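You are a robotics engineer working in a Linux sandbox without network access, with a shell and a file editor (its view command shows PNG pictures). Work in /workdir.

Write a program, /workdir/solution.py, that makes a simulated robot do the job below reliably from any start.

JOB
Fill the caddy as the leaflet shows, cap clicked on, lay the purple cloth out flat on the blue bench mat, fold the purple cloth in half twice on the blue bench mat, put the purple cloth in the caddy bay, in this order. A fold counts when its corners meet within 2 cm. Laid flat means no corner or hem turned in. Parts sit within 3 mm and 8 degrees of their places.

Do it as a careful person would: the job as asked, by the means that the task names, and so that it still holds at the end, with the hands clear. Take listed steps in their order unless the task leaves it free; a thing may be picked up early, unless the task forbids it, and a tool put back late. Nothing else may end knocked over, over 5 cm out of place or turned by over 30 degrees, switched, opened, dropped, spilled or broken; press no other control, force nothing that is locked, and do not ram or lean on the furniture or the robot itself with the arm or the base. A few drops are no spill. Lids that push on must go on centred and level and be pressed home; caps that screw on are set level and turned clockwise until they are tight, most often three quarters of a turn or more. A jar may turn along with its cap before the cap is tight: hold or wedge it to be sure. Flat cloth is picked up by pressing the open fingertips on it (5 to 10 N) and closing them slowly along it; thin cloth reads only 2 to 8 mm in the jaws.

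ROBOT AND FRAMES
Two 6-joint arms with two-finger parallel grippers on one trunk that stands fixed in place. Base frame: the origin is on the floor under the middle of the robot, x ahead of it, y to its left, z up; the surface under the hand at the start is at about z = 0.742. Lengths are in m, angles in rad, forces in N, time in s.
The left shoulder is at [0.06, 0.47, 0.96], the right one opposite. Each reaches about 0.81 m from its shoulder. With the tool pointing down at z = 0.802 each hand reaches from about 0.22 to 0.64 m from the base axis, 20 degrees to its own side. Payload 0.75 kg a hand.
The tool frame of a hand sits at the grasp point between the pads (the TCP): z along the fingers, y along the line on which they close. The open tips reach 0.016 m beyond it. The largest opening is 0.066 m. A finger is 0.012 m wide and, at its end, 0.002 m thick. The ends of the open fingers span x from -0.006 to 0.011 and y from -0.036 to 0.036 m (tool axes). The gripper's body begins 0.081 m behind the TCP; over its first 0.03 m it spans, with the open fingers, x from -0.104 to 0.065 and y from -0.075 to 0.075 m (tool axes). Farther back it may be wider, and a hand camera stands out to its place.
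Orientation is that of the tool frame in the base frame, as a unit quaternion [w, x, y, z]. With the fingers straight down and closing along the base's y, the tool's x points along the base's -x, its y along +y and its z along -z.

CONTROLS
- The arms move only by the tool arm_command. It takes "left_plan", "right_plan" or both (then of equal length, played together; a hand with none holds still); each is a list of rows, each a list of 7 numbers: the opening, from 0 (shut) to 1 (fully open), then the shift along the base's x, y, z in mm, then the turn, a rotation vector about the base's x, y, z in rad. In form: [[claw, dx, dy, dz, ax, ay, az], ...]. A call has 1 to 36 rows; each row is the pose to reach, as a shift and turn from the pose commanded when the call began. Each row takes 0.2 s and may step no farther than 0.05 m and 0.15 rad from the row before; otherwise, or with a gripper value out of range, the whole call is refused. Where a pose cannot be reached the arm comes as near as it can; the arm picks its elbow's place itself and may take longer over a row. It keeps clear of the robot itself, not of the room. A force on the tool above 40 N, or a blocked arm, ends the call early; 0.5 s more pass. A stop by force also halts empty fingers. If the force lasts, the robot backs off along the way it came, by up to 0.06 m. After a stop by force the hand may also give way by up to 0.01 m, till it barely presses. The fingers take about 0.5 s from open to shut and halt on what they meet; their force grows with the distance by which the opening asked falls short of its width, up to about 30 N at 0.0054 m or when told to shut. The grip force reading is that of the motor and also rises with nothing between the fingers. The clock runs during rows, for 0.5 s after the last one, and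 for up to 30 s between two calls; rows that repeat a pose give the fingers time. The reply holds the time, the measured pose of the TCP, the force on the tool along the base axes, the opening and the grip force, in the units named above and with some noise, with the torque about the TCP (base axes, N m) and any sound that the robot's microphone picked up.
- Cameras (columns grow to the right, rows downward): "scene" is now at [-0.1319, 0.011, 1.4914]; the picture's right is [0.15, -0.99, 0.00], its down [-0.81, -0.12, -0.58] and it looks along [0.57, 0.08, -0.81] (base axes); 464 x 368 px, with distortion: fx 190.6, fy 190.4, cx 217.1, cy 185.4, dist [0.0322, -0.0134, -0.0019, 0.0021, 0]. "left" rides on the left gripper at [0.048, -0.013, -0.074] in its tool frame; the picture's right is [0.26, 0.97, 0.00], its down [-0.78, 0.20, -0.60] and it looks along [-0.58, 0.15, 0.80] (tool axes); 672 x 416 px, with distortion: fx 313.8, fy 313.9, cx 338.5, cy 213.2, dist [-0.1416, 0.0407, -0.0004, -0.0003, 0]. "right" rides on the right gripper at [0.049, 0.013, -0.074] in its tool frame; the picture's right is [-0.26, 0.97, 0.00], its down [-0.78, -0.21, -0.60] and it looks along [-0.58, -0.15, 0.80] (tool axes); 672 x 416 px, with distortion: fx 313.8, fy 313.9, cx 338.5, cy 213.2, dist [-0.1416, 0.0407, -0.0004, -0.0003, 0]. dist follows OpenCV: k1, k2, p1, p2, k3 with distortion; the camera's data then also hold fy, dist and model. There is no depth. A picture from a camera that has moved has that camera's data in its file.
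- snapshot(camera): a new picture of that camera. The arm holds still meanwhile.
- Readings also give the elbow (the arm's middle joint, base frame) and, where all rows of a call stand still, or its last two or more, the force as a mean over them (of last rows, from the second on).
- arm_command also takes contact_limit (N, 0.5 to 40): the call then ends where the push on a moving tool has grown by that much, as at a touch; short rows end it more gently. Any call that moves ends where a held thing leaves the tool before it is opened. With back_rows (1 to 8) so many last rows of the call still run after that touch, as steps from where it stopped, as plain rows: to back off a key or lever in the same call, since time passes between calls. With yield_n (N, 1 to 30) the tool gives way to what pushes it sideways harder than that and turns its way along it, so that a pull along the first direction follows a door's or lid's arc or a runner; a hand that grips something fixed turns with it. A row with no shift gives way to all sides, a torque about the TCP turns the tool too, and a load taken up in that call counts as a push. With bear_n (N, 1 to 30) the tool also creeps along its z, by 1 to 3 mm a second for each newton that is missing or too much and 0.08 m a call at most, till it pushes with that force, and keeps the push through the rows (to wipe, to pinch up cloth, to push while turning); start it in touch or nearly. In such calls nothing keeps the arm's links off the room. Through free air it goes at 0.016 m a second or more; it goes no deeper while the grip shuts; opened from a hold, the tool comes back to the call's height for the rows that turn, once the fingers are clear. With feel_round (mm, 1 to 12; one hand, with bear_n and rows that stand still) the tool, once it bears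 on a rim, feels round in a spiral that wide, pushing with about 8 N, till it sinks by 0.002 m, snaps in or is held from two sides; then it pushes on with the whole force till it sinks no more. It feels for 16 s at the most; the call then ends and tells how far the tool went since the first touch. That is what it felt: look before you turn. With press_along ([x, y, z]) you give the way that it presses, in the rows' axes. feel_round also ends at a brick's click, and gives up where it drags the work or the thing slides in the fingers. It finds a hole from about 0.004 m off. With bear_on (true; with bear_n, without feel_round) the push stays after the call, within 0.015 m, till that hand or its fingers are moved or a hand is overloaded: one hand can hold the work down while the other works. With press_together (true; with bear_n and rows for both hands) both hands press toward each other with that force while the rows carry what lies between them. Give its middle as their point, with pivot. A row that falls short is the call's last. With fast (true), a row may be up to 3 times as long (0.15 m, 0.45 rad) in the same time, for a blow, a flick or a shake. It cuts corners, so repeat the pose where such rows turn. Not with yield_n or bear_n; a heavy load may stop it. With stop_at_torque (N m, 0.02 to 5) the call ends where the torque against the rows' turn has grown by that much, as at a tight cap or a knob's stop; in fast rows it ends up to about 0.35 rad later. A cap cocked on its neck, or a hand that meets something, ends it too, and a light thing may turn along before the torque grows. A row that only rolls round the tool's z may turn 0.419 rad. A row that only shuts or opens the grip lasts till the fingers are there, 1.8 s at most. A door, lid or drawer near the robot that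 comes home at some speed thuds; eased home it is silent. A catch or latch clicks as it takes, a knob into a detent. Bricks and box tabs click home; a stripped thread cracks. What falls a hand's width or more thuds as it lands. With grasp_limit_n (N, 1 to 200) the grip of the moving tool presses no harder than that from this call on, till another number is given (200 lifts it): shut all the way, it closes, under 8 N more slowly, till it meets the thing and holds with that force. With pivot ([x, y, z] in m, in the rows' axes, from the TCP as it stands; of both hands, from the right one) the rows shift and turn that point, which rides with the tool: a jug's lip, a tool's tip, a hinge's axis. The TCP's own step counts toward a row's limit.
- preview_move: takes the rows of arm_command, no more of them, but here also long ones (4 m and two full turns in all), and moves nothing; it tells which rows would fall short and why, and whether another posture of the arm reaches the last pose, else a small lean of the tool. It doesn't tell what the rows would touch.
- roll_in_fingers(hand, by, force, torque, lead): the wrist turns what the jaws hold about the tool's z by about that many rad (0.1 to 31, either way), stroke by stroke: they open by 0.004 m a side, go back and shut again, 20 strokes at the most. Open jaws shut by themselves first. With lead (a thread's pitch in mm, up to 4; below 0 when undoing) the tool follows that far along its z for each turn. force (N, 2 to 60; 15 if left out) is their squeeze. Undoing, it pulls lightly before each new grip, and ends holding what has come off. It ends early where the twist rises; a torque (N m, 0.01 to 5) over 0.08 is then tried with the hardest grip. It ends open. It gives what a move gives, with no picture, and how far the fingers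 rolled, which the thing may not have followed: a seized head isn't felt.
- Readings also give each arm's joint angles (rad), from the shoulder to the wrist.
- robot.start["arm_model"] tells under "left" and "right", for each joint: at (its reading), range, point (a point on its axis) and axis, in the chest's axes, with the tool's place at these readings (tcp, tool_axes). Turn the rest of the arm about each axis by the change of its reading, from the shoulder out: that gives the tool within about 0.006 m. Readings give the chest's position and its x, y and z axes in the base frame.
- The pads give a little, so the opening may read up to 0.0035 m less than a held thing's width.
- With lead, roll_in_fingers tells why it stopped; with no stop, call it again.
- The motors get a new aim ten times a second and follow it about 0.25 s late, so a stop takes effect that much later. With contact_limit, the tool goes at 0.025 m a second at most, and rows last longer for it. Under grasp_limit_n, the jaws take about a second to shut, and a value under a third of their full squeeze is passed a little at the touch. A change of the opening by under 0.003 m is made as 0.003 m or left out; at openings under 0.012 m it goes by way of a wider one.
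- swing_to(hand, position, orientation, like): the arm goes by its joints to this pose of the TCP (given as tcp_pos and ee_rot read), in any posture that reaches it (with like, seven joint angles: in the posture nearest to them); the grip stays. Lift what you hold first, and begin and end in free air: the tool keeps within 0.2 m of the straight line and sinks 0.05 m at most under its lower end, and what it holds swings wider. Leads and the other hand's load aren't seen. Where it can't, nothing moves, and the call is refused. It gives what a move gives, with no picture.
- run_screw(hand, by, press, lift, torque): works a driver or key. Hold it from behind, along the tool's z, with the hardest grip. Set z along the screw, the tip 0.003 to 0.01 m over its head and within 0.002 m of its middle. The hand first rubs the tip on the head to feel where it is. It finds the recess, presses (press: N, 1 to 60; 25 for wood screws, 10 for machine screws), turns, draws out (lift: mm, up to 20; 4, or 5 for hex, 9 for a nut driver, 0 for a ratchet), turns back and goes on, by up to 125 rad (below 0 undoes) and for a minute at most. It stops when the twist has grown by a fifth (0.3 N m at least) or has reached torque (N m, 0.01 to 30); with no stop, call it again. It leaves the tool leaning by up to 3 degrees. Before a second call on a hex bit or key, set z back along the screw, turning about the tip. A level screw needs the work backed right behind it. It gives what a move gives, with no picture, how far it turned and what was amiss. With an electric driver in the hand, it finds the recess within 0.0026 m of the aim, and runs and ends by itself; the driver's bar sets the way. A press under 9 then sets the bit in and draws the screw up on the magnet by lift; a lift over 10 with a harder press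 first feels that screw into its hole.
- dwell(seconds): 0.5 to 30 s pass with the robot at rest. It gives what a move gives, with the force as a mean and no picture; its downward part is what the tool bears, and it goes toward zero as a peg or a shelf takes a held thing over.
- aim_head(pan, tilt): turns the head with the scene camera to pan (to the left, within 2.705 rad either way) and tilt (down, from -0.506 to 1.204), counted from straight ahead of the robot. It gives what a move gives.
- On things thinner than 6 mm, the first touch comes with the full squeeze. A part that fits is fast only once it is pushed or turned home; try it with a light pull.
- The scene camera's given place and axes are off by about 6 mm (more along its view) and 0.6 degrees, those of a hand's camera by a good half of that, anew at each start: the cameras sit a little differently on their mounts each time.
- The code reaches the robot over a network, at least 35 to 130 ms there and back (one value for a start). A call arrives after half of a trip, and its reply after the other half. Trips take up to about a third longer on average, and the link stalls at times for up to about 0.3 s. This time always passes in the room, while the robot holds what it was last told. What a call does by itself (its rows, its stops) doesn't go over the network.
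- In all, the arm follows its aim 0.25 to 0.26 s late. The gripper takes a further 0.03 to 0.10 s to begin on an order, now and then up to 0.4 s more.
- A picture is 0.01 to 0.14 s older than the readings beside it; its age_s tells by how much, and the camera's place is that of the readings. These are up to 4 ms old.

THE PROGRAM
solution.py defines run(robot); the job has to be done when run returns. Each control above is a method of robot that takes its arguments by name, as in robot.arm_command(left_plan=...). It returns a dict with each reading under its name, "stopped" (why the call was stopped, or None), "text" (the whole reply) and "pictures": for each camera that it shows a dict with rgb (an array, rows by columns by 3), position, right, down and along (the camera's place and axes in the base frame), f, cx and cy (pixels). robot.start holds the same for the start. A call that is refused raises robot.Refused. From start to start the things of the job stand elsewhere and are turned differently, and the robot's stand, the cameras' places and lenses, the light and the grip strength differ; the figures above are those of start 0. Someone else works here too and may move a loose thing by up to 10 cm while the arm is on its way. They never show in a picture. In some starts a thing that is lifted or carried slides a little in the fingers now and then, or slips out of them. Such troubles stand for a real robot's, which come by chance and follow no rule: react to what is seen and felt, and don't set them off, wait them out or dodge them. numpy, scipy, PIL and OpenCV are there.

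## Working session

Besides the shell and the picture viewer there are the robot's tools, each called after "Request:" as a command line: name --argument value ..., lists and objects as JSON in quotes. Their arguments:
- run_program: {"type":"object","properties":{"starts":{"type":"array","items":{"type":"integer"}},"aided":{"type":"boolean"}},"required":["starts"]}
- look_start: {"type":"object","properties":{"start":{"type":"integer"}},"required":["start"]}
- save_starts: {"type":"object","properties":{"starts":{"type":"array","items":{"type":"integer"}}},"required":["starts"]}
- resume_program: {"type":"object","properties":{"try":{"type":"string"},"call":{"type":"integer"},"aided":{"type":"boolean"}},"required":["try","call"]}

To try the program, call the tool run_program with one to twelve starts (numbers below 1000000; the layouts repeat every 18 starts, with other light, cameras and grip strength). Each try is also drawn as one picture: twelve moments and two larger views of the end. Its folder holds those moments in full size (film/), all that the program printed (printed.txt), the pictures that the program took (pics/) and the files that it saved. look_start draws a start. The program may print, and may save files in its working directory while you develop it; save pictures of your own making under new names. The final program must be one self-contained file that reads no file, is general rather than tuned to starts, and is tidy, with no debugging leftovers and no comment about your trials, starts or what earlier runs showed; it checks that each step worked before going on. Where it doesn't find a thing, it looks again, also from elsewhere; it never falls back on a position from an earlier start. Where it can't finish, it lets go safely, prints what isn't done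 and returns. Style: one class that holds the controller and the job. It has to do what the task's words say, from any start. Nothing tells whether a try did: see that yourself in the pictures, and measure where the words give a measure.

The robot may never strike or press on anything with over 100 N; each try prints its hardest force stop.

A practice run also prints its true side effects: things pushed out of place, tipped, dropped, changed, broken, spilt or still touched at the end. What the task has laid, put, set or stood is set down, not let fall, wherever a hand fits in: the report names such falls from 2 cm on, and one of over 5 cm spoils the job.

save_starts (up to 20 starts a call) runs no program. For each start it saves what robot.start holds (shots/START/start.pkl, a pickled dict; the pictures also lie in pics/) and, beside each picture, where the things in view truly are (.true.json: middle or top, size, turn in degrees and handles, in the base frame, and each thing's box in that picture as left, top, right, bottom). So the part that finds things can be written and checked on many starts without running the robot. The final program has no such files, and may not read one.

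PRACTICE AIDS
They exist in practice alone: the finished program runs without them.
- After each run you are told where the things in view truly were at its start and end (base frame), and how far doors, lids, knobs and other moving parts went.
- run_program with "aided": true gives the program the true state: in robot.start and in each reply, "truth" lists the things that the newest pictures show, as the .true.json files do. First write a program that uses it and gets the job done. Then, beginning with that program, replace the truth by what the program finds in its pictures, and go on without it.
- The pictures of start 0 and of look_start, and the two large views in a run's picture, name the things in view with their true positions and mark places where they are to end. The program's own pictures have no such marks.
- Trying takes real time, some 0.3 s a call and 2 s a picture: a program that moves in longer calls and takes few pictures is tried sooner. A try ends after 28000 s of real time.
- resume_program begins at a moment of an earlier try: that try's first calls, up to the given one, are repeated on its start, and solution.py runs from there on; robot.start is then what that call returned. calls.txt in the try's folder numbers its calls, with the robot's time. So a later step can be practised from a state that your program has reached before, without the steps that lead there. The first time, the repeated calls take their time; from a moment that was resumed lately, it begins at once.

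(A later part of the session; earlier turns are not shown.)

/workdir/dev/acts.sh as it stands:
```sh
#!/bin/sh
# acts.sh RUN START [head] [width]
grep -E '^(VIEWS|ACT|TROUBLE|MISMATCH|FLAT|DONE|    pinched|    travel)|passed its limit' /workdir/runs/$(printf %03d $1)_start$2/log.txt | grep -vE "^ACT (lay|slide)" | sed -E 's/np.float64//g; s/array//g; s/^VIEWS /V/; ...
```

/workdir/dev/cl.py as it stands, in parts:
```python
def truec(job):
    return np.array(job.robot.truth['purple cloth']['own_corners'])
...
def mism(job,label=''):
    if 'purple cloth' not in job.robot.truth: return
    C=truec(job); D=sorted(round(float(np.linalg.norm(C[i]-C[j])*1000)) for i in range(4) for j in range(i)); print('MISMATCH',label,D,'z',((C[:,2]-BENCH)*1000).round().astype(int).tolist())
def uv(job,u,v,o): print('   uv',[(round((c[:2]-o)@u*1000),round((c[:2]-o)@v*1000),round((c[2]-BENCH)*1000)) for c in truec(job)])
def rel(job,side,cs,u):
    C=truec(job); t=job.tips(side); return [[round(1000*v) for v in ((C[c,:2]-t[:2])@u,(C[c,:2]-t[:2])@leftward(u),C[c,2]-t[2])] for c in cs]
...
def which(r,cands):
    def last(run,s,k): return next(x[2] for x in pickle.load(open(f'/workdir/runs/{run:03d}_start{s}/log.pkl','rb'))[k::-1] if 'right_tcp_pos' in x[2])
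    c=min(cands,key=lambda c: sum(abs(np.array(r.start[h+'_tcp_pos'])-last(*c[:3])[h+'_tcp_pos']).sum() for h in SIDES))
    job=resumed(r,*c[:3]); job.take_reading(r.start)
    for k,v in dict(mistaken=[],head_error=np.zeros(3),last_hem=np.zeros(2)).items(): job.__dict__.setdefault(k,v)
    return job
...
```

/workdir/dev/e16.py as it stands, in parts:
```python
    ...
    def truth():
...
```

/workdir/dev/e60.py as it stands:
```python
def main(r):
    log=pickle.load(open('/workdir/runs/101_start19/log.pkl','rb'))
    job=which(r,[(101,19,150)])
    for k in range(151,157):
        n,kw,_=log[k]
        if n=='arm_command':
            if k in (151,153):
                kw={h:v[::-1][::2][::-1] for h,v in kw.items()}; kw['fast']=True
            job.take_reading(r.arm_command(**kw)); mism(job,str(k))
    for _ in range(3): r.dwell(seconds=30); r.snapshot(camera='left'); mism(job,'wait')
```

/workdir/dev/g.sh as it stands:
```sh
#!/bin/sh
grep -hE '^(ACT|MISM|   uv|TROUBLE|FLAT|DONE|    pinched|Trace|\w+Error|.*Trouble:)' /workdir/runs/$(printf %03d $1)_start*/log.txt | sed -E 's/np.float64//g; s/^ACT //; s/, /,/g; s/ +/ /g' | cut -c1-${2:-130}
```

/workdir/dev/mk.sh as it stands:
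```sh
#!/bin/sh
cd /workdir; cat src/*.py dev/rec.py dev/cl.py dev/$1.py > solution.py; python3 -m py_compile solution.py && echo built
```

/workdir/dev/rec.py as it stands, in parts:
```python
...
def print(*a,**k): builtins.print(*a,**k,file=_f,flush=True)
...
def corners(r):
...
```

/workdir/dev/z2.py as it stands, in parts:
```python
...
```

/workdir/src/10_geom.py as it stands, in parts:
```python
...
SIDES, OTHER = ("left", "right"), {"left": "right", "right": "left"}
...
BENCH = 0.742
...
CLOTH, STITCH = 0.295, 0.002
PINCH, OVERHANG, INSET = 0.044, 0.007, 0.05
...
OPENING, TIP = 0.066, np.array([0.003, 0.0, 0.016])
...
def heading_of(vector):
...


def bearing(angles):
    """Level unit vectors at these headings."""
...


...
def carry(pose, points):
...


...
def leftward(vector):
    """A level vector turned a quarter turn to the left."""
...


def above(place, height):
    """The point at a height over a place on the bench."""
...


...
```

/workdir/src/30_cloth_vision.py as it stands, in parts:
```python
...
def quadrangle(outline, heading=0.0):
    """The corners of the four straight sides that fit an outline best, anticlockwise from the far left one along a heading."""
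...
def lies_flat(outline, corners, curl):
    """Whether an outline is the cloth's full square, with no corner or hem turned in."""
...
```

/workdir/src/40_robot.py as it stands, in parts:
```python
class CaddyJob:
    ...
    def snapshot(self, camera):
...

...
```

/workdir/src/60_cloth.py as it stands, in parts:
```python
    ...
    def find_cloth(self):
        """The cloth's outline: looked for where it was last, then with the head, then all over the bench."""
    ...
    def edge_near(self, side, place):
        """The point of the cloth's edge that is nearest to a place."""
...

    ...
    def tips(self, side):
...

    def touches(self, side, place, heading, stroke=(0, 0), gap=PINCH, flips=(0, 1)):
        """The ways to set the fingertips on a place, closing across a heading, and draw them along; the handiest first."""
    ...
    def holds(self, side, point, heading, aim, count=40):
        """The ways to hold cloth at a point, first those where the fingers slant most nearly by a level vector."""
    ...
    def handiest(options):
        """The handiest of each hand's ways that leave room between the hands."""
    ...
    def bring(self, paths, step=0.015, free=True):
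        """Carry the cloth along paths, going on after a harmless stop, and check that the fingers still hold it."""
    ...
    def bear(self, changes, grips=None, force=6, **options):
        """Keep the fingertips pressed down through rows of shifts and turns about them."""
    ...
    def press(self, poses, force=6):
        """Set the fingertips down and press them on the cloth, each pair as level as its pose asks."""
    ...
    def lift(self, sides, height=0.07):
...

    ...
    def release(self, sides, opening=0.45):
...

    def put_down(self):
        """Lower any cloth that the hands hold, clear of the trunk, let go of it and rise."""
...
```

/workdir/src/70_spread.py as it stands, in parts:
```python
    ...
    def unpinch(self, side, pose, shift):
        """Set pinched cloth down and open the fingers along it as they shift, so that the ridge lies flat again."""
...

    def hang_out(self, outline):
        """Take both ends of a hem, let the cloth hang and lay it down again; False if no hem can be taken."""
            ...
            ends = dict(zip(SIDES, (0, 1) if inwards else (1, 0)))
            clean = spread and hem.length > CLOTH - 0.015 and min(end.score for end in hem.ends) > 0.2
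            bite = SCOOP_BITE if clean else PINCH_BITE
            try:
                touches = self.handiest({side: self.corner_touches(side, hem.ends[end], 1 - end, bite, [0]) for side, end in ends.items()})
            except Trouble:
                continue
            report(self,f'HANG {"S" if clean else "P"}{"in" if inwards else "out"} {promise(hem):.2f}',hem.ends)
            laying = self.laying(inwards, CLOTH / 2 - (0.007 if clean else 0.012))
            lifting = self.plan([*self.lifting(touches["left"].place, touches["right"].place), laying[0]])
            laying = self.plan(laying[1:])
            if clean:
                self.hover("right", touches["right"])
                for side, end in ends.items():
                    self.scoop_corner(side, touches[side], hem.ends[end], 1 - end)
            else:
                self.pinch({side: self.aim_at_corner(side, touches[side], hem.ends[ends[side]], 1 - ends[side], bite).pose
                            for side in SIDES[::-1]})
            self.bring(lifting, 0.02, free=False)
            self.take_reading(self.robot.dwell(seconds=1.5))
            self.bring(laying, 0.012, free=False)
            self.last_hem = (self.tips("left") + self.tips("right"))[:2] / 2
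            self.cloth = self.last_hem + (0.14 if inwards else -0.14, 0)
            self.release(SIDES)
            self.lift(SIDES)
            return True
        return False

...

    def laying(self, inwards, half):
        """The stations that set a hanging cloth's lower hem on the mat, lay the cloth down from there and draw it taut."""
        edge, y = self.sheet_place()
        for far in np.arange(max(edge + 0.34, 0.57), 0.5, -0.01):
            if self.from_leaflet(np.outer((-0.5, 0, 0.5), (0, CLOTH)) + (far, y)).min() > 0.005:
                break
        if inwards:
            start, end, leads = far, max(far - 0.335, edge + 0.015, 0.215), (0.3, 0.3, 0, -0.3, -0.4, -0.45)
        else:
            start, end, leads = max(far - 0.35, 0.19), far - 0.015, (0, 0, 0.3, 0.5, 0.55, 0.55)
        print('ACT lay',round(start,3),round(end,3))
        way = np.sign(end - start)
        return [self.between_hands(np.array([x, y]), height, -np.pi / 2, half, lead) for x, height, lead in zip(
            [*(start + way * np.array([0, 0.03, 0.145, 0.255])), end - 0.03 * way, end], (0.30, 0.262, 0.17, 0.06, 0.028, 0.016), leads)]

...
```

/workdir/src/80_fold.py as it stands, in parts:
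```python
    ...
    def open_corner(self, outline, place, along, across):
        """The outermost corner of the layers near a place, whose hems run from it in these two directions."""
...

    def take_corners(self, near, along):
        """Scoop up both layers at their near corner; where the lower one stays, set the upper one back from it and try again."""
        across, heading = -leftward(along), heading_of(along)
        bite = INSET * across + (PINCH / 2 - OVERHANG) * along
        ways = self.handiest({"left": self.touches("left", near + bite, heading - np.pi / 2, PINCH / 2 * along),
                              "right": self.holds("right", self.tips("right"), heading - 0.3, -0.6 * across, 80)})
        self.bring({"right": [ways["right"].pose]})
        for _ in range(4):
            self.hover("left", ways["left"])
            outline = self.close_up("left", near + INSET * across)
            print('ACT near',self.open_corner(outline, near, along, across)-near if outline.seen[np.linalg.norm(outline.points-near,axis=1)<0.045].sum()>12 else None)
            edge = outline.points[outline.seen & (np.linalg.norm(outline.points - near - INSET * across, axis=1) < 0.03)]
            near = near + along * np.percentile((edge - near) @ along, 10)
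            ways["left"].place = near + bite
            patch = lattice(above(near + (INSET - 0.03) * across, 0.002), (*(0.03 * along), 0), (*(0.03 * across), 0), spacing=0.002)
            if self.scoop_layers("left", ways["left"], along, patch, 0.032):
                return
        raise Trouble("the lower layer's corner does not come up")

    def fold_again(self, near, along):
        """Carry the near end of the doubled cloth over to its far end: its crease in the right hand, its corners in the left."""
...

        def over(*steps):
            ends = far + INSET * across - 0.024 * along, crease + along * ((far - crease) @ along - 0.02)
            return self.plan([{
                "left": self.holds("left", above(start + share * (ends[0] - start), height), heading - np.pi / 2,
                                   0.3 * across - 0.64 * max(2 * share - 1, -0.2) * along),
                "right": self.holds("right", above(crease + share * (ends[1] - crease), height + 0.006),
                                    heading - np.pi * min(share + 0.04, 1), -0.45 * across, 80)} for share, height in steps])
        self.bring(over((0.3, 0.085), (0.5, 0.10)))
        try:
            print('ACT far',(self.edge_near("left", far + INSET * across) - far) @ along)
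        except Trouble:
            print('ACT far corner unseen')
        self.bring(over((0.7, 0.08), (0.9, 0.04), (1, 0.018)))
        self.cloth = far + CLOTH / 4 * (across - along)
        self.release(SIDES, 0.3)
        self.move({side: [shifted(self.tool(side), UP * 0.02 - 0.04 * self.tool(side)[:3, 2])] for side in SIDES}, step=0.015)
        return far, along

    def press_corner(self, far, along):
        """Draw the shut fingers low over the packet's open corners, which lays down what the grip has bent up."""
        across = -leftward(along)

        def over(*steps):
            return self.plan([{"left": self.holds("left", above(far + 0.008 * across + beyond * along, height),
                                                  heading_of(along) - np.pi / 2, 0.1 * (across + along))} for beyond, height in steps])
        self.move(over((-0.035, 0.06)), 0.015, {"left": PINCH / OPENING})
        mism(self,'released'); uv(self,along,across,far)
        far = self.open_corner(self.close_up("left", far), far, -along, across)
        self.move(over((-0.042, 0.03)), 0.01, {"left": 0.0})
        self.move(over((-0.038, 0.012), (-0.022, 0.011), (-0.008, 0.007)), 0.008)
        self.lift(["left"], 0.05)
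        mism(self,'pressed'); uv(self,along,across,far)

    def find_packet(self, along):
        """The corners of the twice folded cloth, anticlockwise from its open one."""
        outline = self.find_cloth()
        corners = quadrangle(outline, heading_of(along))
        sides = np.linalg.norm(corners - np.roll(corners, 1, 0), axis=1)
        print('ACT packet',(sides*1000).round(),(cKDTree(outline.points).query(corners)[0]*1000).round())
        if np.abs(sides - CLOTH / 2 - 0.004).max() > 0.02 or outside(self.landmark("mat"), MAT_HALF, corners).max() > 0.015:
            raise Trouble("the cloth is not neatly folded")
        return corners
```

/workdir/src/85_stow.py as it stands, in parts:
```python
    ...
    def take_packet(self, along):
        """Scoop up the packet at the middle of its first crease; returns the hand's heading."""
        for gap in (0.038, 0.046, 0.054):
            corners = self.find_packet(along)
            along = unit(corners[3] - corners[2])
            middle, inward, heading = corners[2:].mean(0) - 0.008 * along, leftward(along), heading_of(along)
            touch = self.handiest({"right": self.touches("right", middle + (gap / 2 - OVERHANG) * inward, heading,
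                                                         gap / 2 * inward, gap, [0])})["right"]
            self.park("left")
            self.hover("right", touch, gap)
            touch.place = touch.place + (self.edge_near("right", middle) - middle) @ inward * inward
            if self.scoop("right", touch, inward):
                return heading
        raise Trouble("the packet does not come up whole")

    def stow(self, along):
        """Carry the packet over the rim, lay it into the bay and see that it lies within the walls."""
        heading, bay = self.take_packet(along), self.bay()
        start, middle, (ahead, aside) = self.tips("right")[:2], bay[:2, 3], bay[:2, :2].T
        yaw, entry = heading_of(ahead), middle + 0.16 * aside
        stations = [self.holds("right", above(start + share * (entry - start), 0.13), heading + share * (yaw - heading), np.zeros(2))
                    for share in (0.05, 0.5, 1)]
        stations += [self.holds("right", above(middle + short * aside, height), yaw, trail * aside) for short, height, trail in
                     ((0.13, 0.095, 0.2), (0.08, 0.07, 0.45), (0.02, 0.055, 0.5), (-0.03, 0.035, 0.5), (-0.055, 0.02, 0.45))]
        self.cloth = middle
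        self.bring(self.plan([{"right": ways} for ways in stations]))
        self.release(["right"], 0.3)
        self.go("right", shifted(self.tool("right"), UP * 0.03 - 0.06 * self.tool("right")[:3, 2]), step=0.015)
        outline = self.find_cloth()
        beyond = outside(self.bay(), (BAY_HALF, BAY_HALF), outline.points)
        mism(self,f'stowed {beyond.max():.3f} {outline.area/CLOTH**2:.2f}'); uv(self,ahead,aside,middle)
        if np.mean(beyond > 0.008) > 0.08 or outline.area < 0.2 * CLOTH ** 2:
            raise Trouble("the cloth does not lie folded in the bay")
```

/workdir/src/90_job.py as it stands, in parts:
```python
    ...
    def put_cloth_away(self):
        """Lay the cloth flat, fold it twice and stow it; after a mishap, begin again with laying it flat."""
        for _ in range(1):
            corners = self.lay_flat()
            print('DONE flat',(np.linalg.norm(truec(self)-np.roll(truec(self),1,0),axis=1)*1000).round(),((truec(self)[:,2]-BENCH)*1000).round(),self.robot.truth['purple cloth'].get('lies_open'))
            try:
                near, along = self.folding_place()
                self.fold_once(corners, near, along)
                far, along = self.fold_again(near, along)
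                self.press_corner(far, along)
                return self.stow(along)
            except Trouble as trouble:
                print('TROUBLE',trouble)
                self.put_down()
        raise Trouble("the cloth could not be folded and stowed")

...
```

View /workdir/pics/a.png

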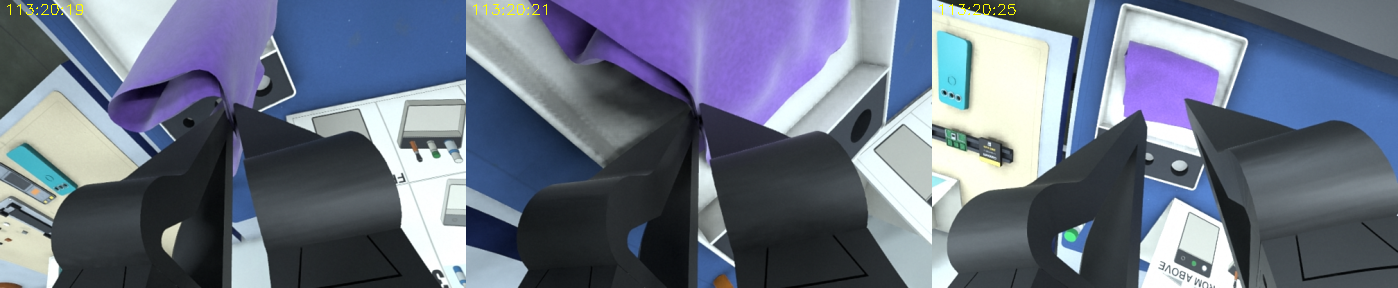

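```bash
cd /workdir; python3 - <<'E'
def sub(f,a,b):
    s=open(f).read(); assert s.count(a)==1,(f,a,s.count(a)); open(f,'w').write(s.replace(a,b))
f='src/85_stow.py'
s=open(f).read()
a=s.index('        """Carry the packet over the rim'); b=s.index("        self.cloth = middle")
s=s[:a]+'''        """Let the packet hang, stand it in the bay, lay it over without dragging and see that it lies within the walls."""
        heading, bay = self.take_packet(along), self.bay()
        start, middle, yaw = self.tips("right")[:2], bay[:2, 3], heading_of(bay[:2, 0]) - 0.22
        end, back = carry(bay, (0.008, -0.056, 0))[:2], leftward(bearing(yaw))
        stations = [self.holds("right", above(start + share * (end + 0.12 * back - start), height), heading + share * (yaw - heading), 0 * back)
                    for share, height in ((0, 0.12), (0.1, 0.19), (0.5, 0.19), (1, 0.19))]
        stations += [self.holds("right", above(end + short * back, height), yaw, trail * back) for short, height, trail in
                     ((0.117, 0.15, 0.1), (0.094, 0.125, 0.25), (0.06, 0.095, 0.4), (0.025, 0.058, 0.5), (0.007, 0.033, 0.5), (0, 0.02, 0.45))]
'''+s[b:]
s=s.replace("corners[2:].mean(0) - 0.008 * along","corners[2:].mean(0)").replace("uv(self,ahead,aside,middle)","uv(self,*bay[:2,:2].T,middle)")
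open(f,'w').write(s)
f='src/80_fold.py'
sub(f,"- 0.024 * along, crease + along * ((far - crease) @ along - 0.02)","- 0.028 * along, crease + along * ((far - crease) @ along - 0.023)")
sub(f,"""        self.bring(over((0.3, 0.085), (0.5, 0.10)))
        try:
            print('ACT far',(self.edge_near("left", far + INSET * across) - far) @ along)
        except Trouble:
            print('ACT far corner unseen')
        self.bring(over((0.7, 0.08), (0.9, 0.04), (1, 0.018)))
""","""        self.bring(over((0.3, 0.085), (0.5, 0.10), (0.7, 0.08), (0.9, 0.04), (1, 0.018)))
""")
sub(f,"""            print('ACT near',self.open_corner(outline, near, along, across)-near if outline.seen[np.linalg.norm(outline.points-near,axis=1)<0.045].sum()>12 else None)
""","")
sub(f,"        return far, along\n","        return along\n")
s=open(f).read(); a=s.index("    def press_corner"); b=s.index("    def find_packet"); open('old/press_corner.py','w').write(s[a:b]); open(f,'w').write(s[:a]+s[b:])
sub(f,"        print('ACT packet',","        mism(self,'packet'); uv(self,along,-leftward(along),corners[0])\n        print('ACT packet',")
sub('src/90_job.py',"""                far, along = self.fold_again(near, along)
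                self.press_corner(far, along)
                return self.stow(along)""","""                return self.stow(self.fold_again(near, along))""")
E
for s in 1 11 19 20 29; do sh dev/acts.sh 101 $s 60 60 2>/dev/null| head -7; done; for s in 2 5 23 35; do for r in 100 101; do [ -d runs/${r}_start$s ] && echo "== $r $s" && sh dev/acts.sh $r $s 60 50; done; done
```

```text
V25,27 a0.22 t0.24|DRAG [(2,1)]|p [.26]
V42,44 a0.36 t0.37|HANG Pout 0.58 [(2,4),(3,5)]|p [.27,.26]
V62,64 a0.85 t0.84|HANG Sin 1.34 [(0,3),(1,1)]|p .19|p .92
V97,99 a1.0 t1.0|FLAT? [296 295 299 299.] [2.1 2.7 2.9 4.3]|DONE flat [294 294 293 294.] [4 1 1 1.] 1.0|p [.26,.31]|M half 0.307 0.130 0.53 [8,11,291,298,298,304] z [3,2,1,1]|p 0.0102|stayed 0.16 0.98 0.01 |p .37|stayed 0.0 0.99 .37 |M released [8,11,21,22,22,25] z [3,21,19,1]|M pressed [8,13,19,21,22,25] z [3,21,19,1]
V163,165 a0.26 t0.26|packet [156 152 158 150.] [8 7 5 3.]|p .27|stayed 0.0 0.0 .27 
V184,186 a0.26 t0.26|M stowed .7 0.26 [6,18,18,19,29,31] z [8,22,27,6]|M end [6,18,18,19,29,31] z [8,22,27,6]|
V25,27 a0.25 t0.26|DRAG [(2,3)]|p [.29]
V42,44 a0.45 t0.46|HANG Pout 0.84 [(2,16),(3,2)]|p [.29,.29]
V62,64 a0.86 t0.84|HANG Pin 1.31 [(0,3),(1,6)]|p [.27,.27]
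V82,84 a0.92 t0.9|FLAT? [303 284 285 272.] [ 2.5 17.3 3.5 7.1]|HANG Sout 1.34 [(2,4),(3,2)]|p .17|p .23
V116,118 a1.0 t0.99|FLAT? [299 297 300 290.] [12 4.5 3.3 0.4]|DONE flat [285 295 279 295.] [1 8 1 1.] 0.99|p [.23,.27]|M half 0.304 0.132 0.53 [3,10,293,295,299,302] z [2,11,3,1]|p 0.0101|stayed 0.37 0.92 0.0101 |p .44|stayed 0.0 0.97 .44 |M released [7,9,10,21,23,27] z [2,10,22,1]|M pressed [7,7,9,15,16,20] z [2,7,17,1]
V181,183 a0.26 t0.26|packet [159 151 153 150.] [6 5 2 5.]|p .27|stayed 0.0 0.21 .27 
V202,204 a0.27 t0.27|M stowed .1 0.27 [6,7,13,30,35,39] z [6,6,19,5]|M end [6,7,13,30,35,39] z [6,6,19,5]|
V25,27 a0.29 t0.3|DRAG [(2,11)]|p [.25]
V42,44 a0.45 t0.46|HANG Pout 0.68 [(2,17),(3,7)]|p [.25,.27]
V62,64 a0.86 t0.82|HANG Sin 1.21 [(0,10),(1,5)]|p .19|p .17
V96,98 a0.99 t1.0|FLAT? [302 294 290 296.] [ 3.8 11 7.3 8 ]|HANG Sout 1.47 [(2,3),(3,5)]|p .17|p .21
V132,134 a1.0 t0.99|FLAT? [297 298 300 289.] [1 4.3 8.5 2.4]|DONE flat [291 289 278 294.] [ 1 14 2 8.] 0.99|p [.23,.25]|M half 0.308 0.134 0.53 [24,26,278,288,298,308] z [3,15,3,1]|p .21|stayed 0.0 0.63 .21 |M released [3,10,13,21,24,30] z [1,2,8,1]|M pressed [3,9,12,21,24,30] z [1,2,7,1]
V179,181 a0.27 t0.27|packet [160 151 157 149.] [8 3 3 6.]|p .27|stayed 0.15 1.0 .27 
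V202,204 a0.25 t0.25|packet [151 151 146 148.] [6 6 7 4.]|p .34|stayed 0.98 0.97 .34 
== 100 2
V25,27 a0.25 t0.26|DRAG [(2,3)]|p [.22]
V43,45 a0.46 t0.47|HANG Pout 0.83 [(2,3),(3,6)]|p [.22,.29]
V65,67 a0.82 t0.8|FLAT? [249 287 267 271.] [4.9 2 8 6.5]|False [258 247 241 287] [1 5 1 1] [0.26 0.26 0.51 |HANG Pin 0.93 [(0,3),(1,4)]|p [.24,.26]
V85,87 a0.9 t0.91|FLAT? [299 264 293 273.] [1.7 1.3 4.8 3 ]|False [289 271 297 262] [1 1 1 2] [0.2 0.2 0.47 0.|HANG Sout 1.27 [(2,4),(3,6)]|p .15|p 0.0|T:the scoop took no cloth
V115,117 a0.89 t0.89|FLAT? [296 259 296 272.] [ 3.2 0.9 5.7 10.9]|False [289 260 289 255] [1 1 1 6] [0.2 0.2 0.46 0.|HANG Sout 0.37 [(2,7),(3,8)]|p .11|p .2
V149,151 a1.0 t0.99|FLAT? [294 300 302 291.] [ 0.7 4.3 3.3 13.9]|False [297 272 291 295] [1 8 1 9] [0.23 0.27 0.54 |HANG Sin 1.35 [(0,1),(1,5)]|p 0.0|T:the scoop took no cloth
V175,177 a0.98 t0.97|FLAT? [293 292 302 291.] [ 1.3 12.9 4.9 12.4]|False [293 273 291 277] [1 8 1 9] [0.25 0.27 0.54 |
== 100 5
V25,27 a0.27 t0.29|DRAG [(2,4)]|p [.2]
V43,45 a0.4 t0.41|HANG Pout 0.66 [(2,5),(3,2)]|p [.22,.27]
V63,65 a0.84 t0.84|FLAT? [285 257 285 266.] [3.8 9.7 8.2 0.3]|False [286 256 281 254] [1 3 4 1] [0.36 0.35 0.61 |HANG Sin 1.19 [(0,5),(1,7)]|p .24|p .15
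V96,98 a0.99 t0.98|FLAT? [297 292 295 298.] [ 1.5 7.5 12.1 5.5]|False [281 284 291 288] [-1 0 4 1] [0.26 0.26 0.55|HANG Sout 1.30 [(2,8),(3,3)]|p 0.0|T:the scoop took no cloth
V115,117 a0.99 t0.97|FLAT? [299 288 295 300.] [10.1 7.3 12.1 6.6]|False [281 284 290 276] [-1 0 4 9] [0.26 0.26 0.55|HANG Sout 0.16 [(2,8),(3,9)]|p .17|p .15
V149,151 a1.0 t0.98|FLAT? [299 295 295 297.] [9.1 5.1 9.8 3.1]|False [283 284 279 291] [ 1 1 17 10] [0.32 0.34 0.|DRAG [(0,5)]|p [.29]
V166,168 a0.74 t0.74|
== 101 23
V25,27 a0.27 t0.29|DRAG [(2,8)]|p [.2]|T:the left arm was stopped on its way
V44,46 a0.37 t0.39|HANG Pout 0.55 [(2,21),(3,3)]|p [.32,.24]
V65,67 a0.68 t0.69|HANG Pin 0.99 [(0,5),(1,7)]|p [.24,.24]
V85,87 a0.9 t0.89|HANG Sout 1.28 [(2,3),(3,3)]|p .08|p .16|p 0.0|T:the cloth is not where it was
V137,139 a0.83 t0.84|HANG Pout 0.22 [(2,22),(3,19)]|p [.16,.24]
V157,159 a0.86 t0.85|DRAG [(0,3)]|p [.28]
V174,176 a0.72 t0.72|HANG Pout 0.04 [(2,22),(3,4)]|p [.2,.24]|T:final the cloth does not lie flat on the mat|M end [197,259,288,294,365,371] z [1,2,1,1]|
== 101 35
V25,27 a0.26 t0.27|DRAG [(2,49)]|p [.39]
V42,44 a0.39 t0.4|DRAG [(3,2)]|p [.28]
V59,61 a0.3 t0.3|HANG Pout 0.44 [(3,20),(0,1)]|p [.34,0.0]|T:the pinch took no cloth
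V76,78 a0.3 t0.31|HANG Pout 0.59 [(3,21),(0,1)]|p [.2,0.0]|T:the pinch took no cloth
V94,96 a0.29 t0.3|HANG Pout 0.15 [(2,1),(0,1)]|p [.59,0.0]|T:the pinch took no cloth
V112,114 a0.3 t0.31|HANG Pout 0.40 [(3,22),(0,2)]|p [.56,.28]
V132,134 a0.47 t0.45|DRAG [(1,2)]|p [.22]
V149,151 a0.46 t0.45|HANG Pout 0.28 [(1,8),(3,33)]|p [.28,.25]|T:final the cloth does not lie flat on the mat|M end [37,181,201,210,219,271] z [1,1,7,1]|
```

```bash
cd /workdir; K=$(grep snapshot runs/107_start19/log.txt | sed -E 's/ *#([0-9]+).*/107:19:\1/' | tail -2 | tr '\n' ' '); K2=$(grep snapshot runs/105_start19/log.txt | sed -E 's/ *#([0-9]+).*/105:19:\1/' | tail -2 | tr '\n' ' '); python3 dev/z2.py 2 1340 $K $K2 && echo ok; sh dev/g.sh 107; sh dev/g.sh 105
```

```text
ok
FLAT? [297. 296. 297. 299.] [2.4 3.4 3.4 5.2]
[294 293 294 294] [4 1 1 1]
HANG Pout 1.38 [(2,5),(3,4)]
lay 0.22 0.555
leans [(-0.0),(-0.0)] [(0.63),(0.63),(0.63),(0.63),(0.63),(0.63),(0.55),(0.38),(0.29)]
 pinched [0.0022,0.0019]
FLAT? [294. 269. 298. 280.] [2.5 4.6 2.7 8.7]
[298 267 289 268] [2 1 1 1]
FLAT? [297. 297. 297. 298.] [2.8 3. 3.3 4.9]
[294 293 294 294] [4 1 1 1]
HANG Pout 1.48 [(2,5),(3,4)]
lay 0.22 0.555
 pinched [0.0024,0.0024]
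FLAT? [279. 266. 304. 271.] [8.9 5.5 6.2 6.5]
[298 274 270 264] [2 1 1 1]
HANG Pin 1.45 [(0,3),(1,2)]
lay 0.57 0.235
 pinched [0.0026,0.0026]
FLAT? [303. 240. 275. 251.] [4.9 3. 2.4 8.2]
[266 265 298 258] [1 1 1 1]
HANG Pout 1.46 [(2,3),(3,4)]
lay 0.22 0.555
 pinched [0.0024,0.0024]
FLAT? [272. 266. 303. 260.] [5.3 7.5 5.6 2.1]
[298 263 264 263] [1 1 1 1]
HANG Pin 1.49 [(0,2),(1,2)]
lay 0.57 0.235
 pinched [0.0024,0.0015]
FLAT? [304. 242. 274. 258.] [6.1 4.3 5.8 9.2]
[266 255 298 254] [1 1 1 1]
```

View /workdir/pics/a.png

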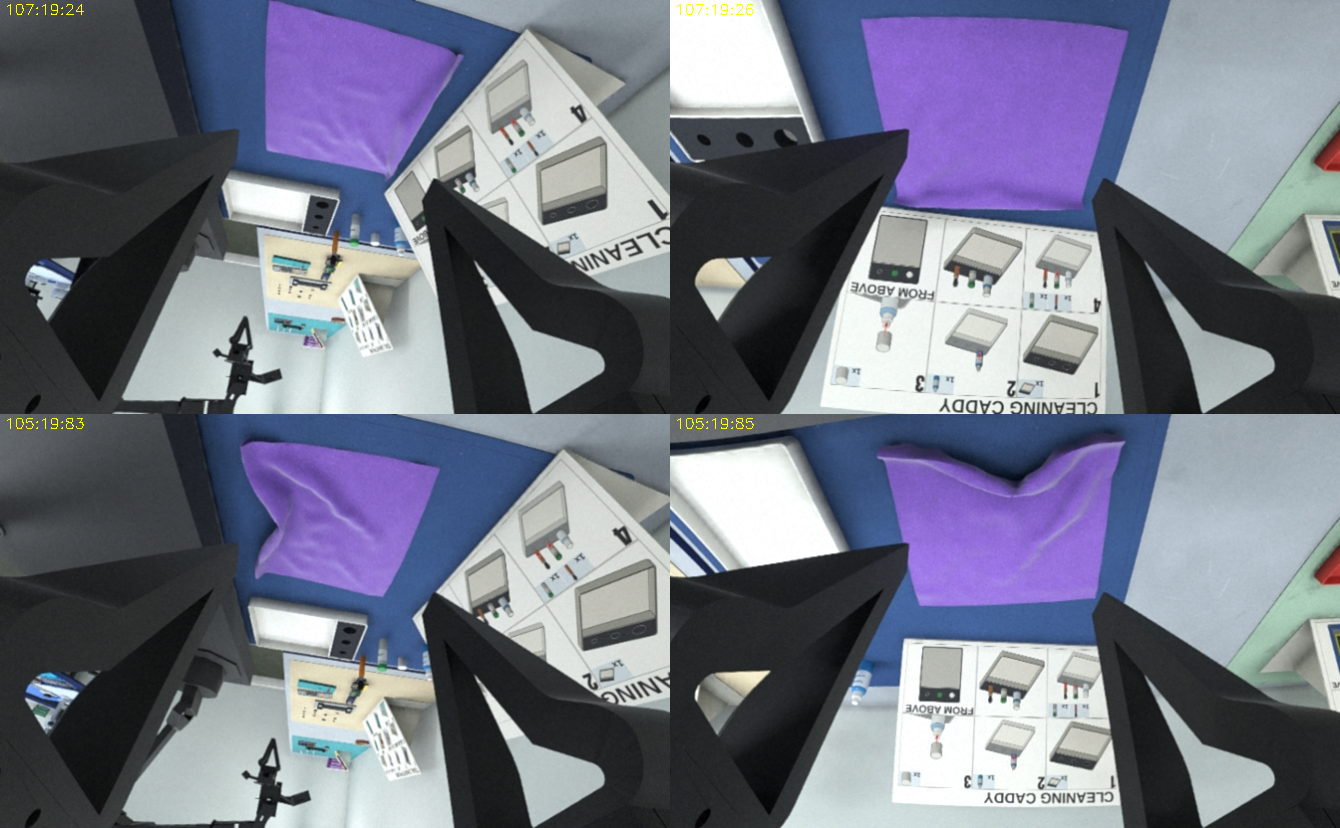

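```bash
cd /workdir; grep -n "unpinch\|def spread\|def iron\|def smooth\|def stretch" dev/e*.py old/*.py old/*/*.py 2>/dev/null | cut -c1-170 | awk -F: '!s[$3]++' | head -20; cat dev/e62.py; ls old
```

```text
old/smooth_out.py:2:    def smooth_out(self, outline):
old/src10/70_spread.py:62:                self.unpinch(side, end, 0.03 * bearing(heading - sign * np.pi / 2))
old/src10/70_spread.py:66:    def unpinch(self, side, pose, shift):
old/src14/70_spread.py:145:    def smooth_out(self, outline, way):
old/src7/60_cloth.py:120:    def spread(self, poses, shifts, width=PINCH, force=3):
def main(r):
    global PINCH_BITE
    job=which(r,[(101,19,99)]); job.spent=[]
    for bite in ((0.030,0.009),None):
        o=job.find_cloth(); c=quadrangle(o); lies_flat(o,c,0.01); C=truec(job); print('ACT',(np.linalg.norm(C-np.roll(C,-1,0),axis=1)*1000).round().astype(int),((C[:,2]-BENCH)*1000).round().astype(int))
        if bite is None: break
        PINCH_BITE=bite; job.spent=[]
        try: job.hang_out(o)
        except Trouble as t: print('TROUBLE',t); job.put_down()
80_middle_lift.py
cl7.py
press_corner.py
smooth_out.py
src10
src11
src12
src13
src14
src7
src8
src9
```

```bash
cd /workdir; sed -n 118,128p old/src7/60_cloth.py; grep -n "self.spread(" -B6 old/src7/*.py | cut -c1-190 | tail -24; cat old/smooth_out.py | head -24
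```

```text
        self.lift(poses, 0.03)

    def spread(self, poses, shifts, width=PINCH, force=3):
        """Set pinched cloth down and open the fingers slowly along it, so that the ridge lies flat again."""
        self.press(poses, force, level=True)
        shares = np.linspace(0, 1, int(width / 0.0045) + 2)[1:]
        self.bear({side: np.outer(shares, np.r_[shifts[side], np.zeros(4)]) for side in poses},
                  dict.fromkeys(poses, shares * width / OPENING), force)
        self.lift(poses, 0.07)

    def smooth_out(self, outline):
        """Draw a nearly flat cloth by near corners too close to be taken, which unrolls its far hem; False if it cannot help."""
        place = self.sheet_place()
        for hem in cloth_hems(outline):
            corners = np.array([end.point for end in hem.ends])
            if (outline.area > 0.65 * CLOTH ** 2 and hem.along[1] < -0.95 and hem.score > 0.4
                    and corners[:, 0].min() < 0.235 and corners[:, 0].mean() > place[0] + 0.015):
                goals = place + np.outer((1, -1), (0, hem.length / 2 + 0.004))
                strokes = dict(zip(SIDES, np.clip(goals - corners, (-0.1, -0.02), (0, 0.02))))
                touches = self.handiest({side: self.touches(side, corner + (0.025, inset), 0.0, strokes[side], 0.0)
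                                         for side, corner, inset in zip(SIDES, corners, (-0.015, 0.015))})
                report(self,f'SMOOTH {strokes}',hem.ends)
                for side in SIDES:
                    self.hover(side, touches[side], 0.0)
                self.press({side: touch.pose for side, touch in touches.items()}, 5)
                self.bear({side: np.outer(np.linspace(0, 1, 16)[1:], np.r_[stroke, np.zeros(4)]) for side, stroke in strokes.items()}, force=5)
                self.lift(SIDES)
                self.cloth = place + (0.15, 0)
                return True
        return False
```

```bash
cd /workdir; python3 - <<'E'
def sub(f,a,b):
    s=open(f).read(); assert s.count(a)==1,(f,a,s.count(a)); open(f,'w').write(s.replace(a,b))
f='src/70_spread.py'
s=open(f).read(); a=s.index("    def smooth_out"); open('old/smooth_out2.py','w').write(s[a:]); open(f,'w').write(s[:a].rstrip()+"\n")
sub(f,'''    def unpinch(self, side, pose, shift):
        """Set pinched cloth down and open the fingers along it as they shift, so that the ridge lies flat again."""
        shares = np.linspace(0.1, 1, 10)
        self.press({side: pose}, 3)
        self.bear({side: np.outer(shares, np.r_[shift, 0, 0, 0])}, {side: shares * PINCH / OPENING}, 3)
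        self.lift([side])
''','''    def unpinch(self, poses, shift):
        """Set pinched cloth down and open the fingers along it as they shift, so that the ridge lies flat again."""
        shares = np.linspace(0.1, 1, 10)
        self.press(poses, FORCE)
        print('ACT at',[rel(self,side,[int(np.argmin(np.linalg.norm(truec(self)-self.tips(side),axis=1)))],np.array([1,0])) for side in poses if self.robot.snapshot(camera=side)])
        self.bear(dict.fromkeys(poses, np.outer(shares, np.r_[shift, 0, 0, 0])), dict.fromkeys(poses, shares * PINCH / OPENING), FORCE)
        print('ACT at',[rel(self,side,[int(np.argmin(np.linalg.norm(truec(self)-self.tips(side),axis=1)))],np.array([1,0])) for side in poses if self.robot.snapshot(camera=side)])
        self.lift(poses)
''')
sub(f,"self.unpinch(side, end, 0.03","self.unpinch({side: end}, 0.03")
sub(f,"            laying = self.laying(inwards, CLOTH / 2 - (0.007 if clean else 0.012))\n","            laying = self.laying(inwards, clean)\n")
sub(f,"""            self.release(SIDES)
            self.lift(SIDES)
            return True""","""            if clean:
                self.release(SIDES)
                self.lift(SIDES)
            else:
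                shift = np.array([-0.028 if inwards else 0.028, 0])
                ends = self.handiest({side: self.touches(side, carry(laying[side][-1], TIP)[:2], -sign * np.pi / 2, shift, flips=[0])
                                      for side, sign in zip(SIDES, (1, -1))})
                self.unpinch({side: end.pose for side, end in ends.items()}, np.r_[shift, 0])
            return True""")
sub(f,"def laying(self, inwards, half):","def laying(self, inwards, clean):")
sub(f,"""        print('ACT lay',""","""        half = CLOTH / 2 - (0.007 if clean else 0.012)
        if not clean:
            start, end, leads = (start, max(end + 0.035, 0.27), (0.3, 0.3, 0, 0, 0, 0)) if inwards else (max(start - 0.03, 0.19), end - 0.04, (0, 0, 0.3, 0.3, 0.1, 0))
        print('ACT lay',""")
E
cat > dev/e62.py <<'E'
FORCE=4
def main(r):
    job=which(r,[(101,19,99)]); job.spent=[]
    for k in range(3):
        o=job.find_cloth(); c=quadrangle(o); lies_flat(o,c,0.01); C=truec(job); print('ACT',(np.linalg.norm(C-np.roll(C,-1,0),axis=1)*1000).round().astype(int),((C[:,2]-BENCH)*1000).round().astype(int),r.truth['purple cloth']['lies_open'])
        if k==2: break
        job.spent=[]; o.area=0.6*CLOTH**2
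        try: job.hang_out(o)
        except Trouble as t: print('TROUBLE',t); job.put_down()
E
sh dev/mk.sh e62
```

```text
built
```

Request:
resume_program --try "101_start19" --call 99 --aided true

```text
start 19: the program ran to its end; ended at 407 s after 58 calls; force stops 0; side effects: none; picture: runs/114_start19/film.png
truly, at the start (base frame, m): screen cleaner bottle middle [0.648, -0.327, 0.791], turned -80.0 degrees; swab tube middle [0.531, -0.343, 0.784], turned -100.0 degrees; dust brush middle [0.499, -0.453, 0.793], turned -108.0 degrees; spray cap middle [0.611, -0.434, 0.756], turned 99.0 degrees; purple cloth middle [0.441, 0.315, 0.755], its own corners [[0.45, 0.382, 0.748], [0.411, 0.316, 0.741], [0.44, 0.197, 0.741], [0.53, 0.372, 0.741]], 24% lying open; blue bench mat top [0.455, -0.15, 0.742], turned -90.0 degrees; caddy bay top [0.301, -0.335, 0.746], turned -90.0 degrees; cleaning caddy middle [0.335, -0.335, 0.757], turned -90.0 degrees; leaflet middle [0.69, -0.021, 0.875], turned -98.0 degrees
truly, at the end (base frame, m): screen cleaner bottle middle [0.648, -0.327, 0.791], turned -80.0 degrees; swab tube middle [0.531, -0.343, 0.784], turned -100.0 degrees; dust brush middle [0.499, -0.453, 0.793], turned -108.0 degrees; spray cap middle [0.611, -0.434, 0.756], turned 99.0 degrees; purple cloth middle [0.372, -0.005, 0.743], its own corners [[0.224, 0.141, 0.743], [0.219, -0.144, 0.744], [0.516, -0.159, 0.743], [0.522, 0.14, 0.743]], 100% lying open; blue bench mat top [0.455, -0.15, 0.742], turned -90.0 degrees; caddy bay top [0.301, -0.335, 0.746], turned -90.0 degrees; cleaning caddy middle [0.335, -0.335, 0.757], turned -90.0 degrees; back cover middle [0.385, -0.755, 0.748], turned -95.0 degrees; slim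 battery middle [0.53, -0.665, 0.756], turned -90.0 degrees; main board middle [0.53, -0.755, 0.756], turned -90.0 degrees; board rest middle [0.53, -0.755, 0.747], turned -90.0 degrees
```

```bash
cd /workdir; sh dev/g.sh 114; grep VIEWS runs/114_start19/log.txt | cut -c1-14
```

```text
FLAT? [297. 297. 297. 299.] [2.6 3.1 3.1 5. ]
[294 293 294 294] [4 1 1 1] 1.0
HANG Pout 1.43 [(2,5),(3,4)]
lay 0.19 0.515
 pinched [0.0027,0.0024]
at [[[14,11,2]],[[13,-13,1]]]
at [[[26,10,0]],[[24,-10,1]]]
FLAT? [291. 295. 301. 272.] [2.6 6. 4.3 0.2]
[298 295 279 296] [2 1 1 1] 0.94
HANG Pin 1.49 [(0,3),(1,1)]
lay 0.57 0.27
 pinched [0.0024,0.0022]
at [[[-11,11,3]],[[-16,-12,-1]]]
at [[[-33,8,1]],[[-36,-9,-1]]]
FLAT? [305. 296. 288. 297.] [4.1 2.3 1.1 4.8]
[285 297 299 298] [1 2 1 1] 1.0
VIEWS 2,4 area
VIEWS 29,31 ar
VIEWS 56,58 ar
```

```bash
cd /workdir; python3 dev/z2.py 2 1340 114:19:29 114:19:31 114:19:56 114:19:58 && echo ok
```

```text
ok
```

View /workdir/pics/a.png

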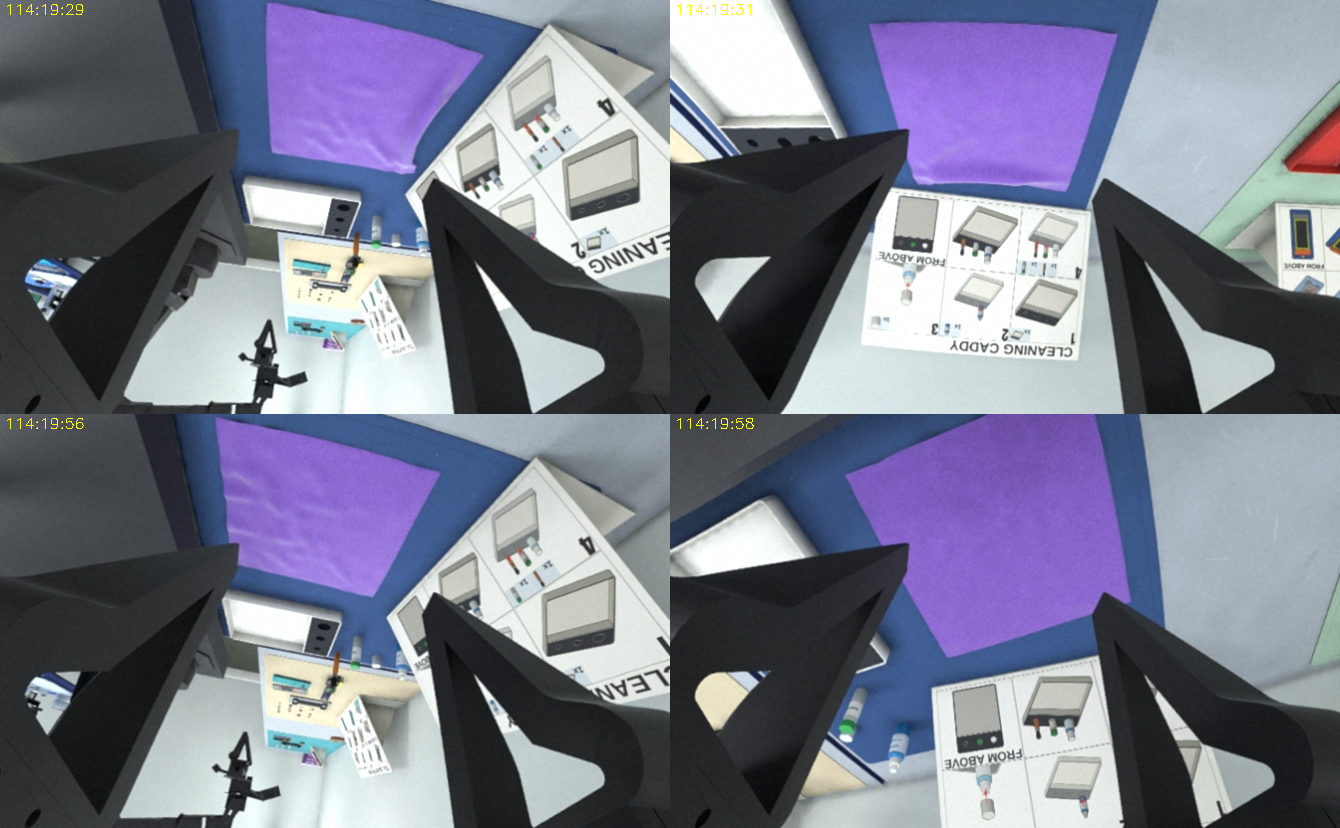

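```bash
cd /workdir; awk '/^  #6[2-9] |^  #7[0-4] |^     down|^ACT HANG/' runs/101_start35/log.txt | sed -n '3,20p' | cut -c1-230 | sed 's/arm_command//; s/.press_along.: .0, 0, -1.//'; python3 dev/z2.py 3 1400 101:35:61 101:35:63 101:35:65 101:35:78 101:35:80 101:35:82 && echo ok
```

```text
     down [array([-0.2, -0.5,  0.3])]
     down [array([-0.1, -3.4,  5.1])]
ACT HANG Pout 0.44 [(3, 20), (0, 1)]
  #62 t=150.9  r n=17 p=[0.3276, -0.0743, 0.8098] F=[-1.6, -2.9, 0.3] gap=0.044 gf=0.1  w=3.7 
  #63 snapshot {'camera': 'right'}
  #64 t=156.8  l n=22 p=[0.3418, 0.1873, 0.8277] F=[-0.1, -1.1, 1.7] gap=0.0437 gf=0.2  w=4.2 
  #65 snapshot {'camera': 'left'}
  #66 t=159.3  l n=7 p=[0.3439, 0.1862, 0.7757] F=[0.8, 0.0, 1.1] gap=0.0437 gf=0.0 r n=7 p=[0.3268, -0.0719, 0.7757] F=[-2.2, -3.3, 0.5] gap=0.044 gf=0.0  w=3.5 
  #67 t=161.1  l n=6 p=[0.3468, 0.1846, 0.7595] F=[-4.6, 4.6, 18.0] gap=0.0445 gf=1.7 r n=6 p=[0.3281, -0.0708, 0.7596] F=[-2.2, -3.7, 12.1] gap=0.044 gf=0.1  w=6.1 
     down [array([ 0.8,  1.8, -0. ]), array([ 1.3, -1.8, -1.4])]
  #68 t=162.6  l n=4 p=[0.3463, 0.1849, 0.7599] F=[-1.4, 0.5, 5.1] gap=0.0437 gf=0.7 r n=4 p=[0.3279, -0.071, 0.7597] F=[-0.2, -0.5, 7.1] gap=0.044 gf=0.1 {'bear_n': 6, } w=5.5 
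  #69 t=175.9  l n=11 p=[0.3498, 0.1848, 0.7596] F=[-2.4, 0.9, 7.4] gap=0.0 gf=17.7 r n=11 p=[0.3301, -0.0692, 0.7592] F=[1.5, 1.3, 7.6] gap=0.0034 gf=10.1 {'bear_n': 6, } w=54.2 
  #70 t=177.6  l n=5 p=[0.3491, 0.1852, 0.7907] F=[0.5, 0.0, -1.1] gap=0.0 gf=17.3 r n=5 p=[0.3304, -0.0698, 0.7904] F=[-0.4, -0.8, -2.4] gap=0.0034 gf=9.8  w=6.4 
  #71 t=178.8  r n=3 p=[0.3306, -0.0695, 0.7908] F=[0.5, -0.6, -3.3] gap=0.0034 gf=9.9 {'contact_limit': 15} w=2.5 
  #72 t=180.4  r n=4 p=[0.331, -0.0689, 0.7926] F=[-0.7, -0.8, -2.0] gap=0.0297 gf=0.1  w=3.2 
  #73 t=182.6  l n=7 p=[0.3508, 0.1823, 0.863] F=[0.0, -0.8, -2.7] gap=0.0 gf=16.7 r n=7 p=[0.3323, -0.0671, 0.8602] F=[0.0, -0.2, -2.5] gap=0.0297 gf=0.1  w=1.4 
  #74 t=189.4  r n=30 p=[0.3022, -0.504, 1.0213] F=[3.0, 0.7, 0.3] gap=0.0297 gf=0.1  w=4.0 
ACT HANG Pout 0.59 [(3, 21), (0, 1)]
ok
```

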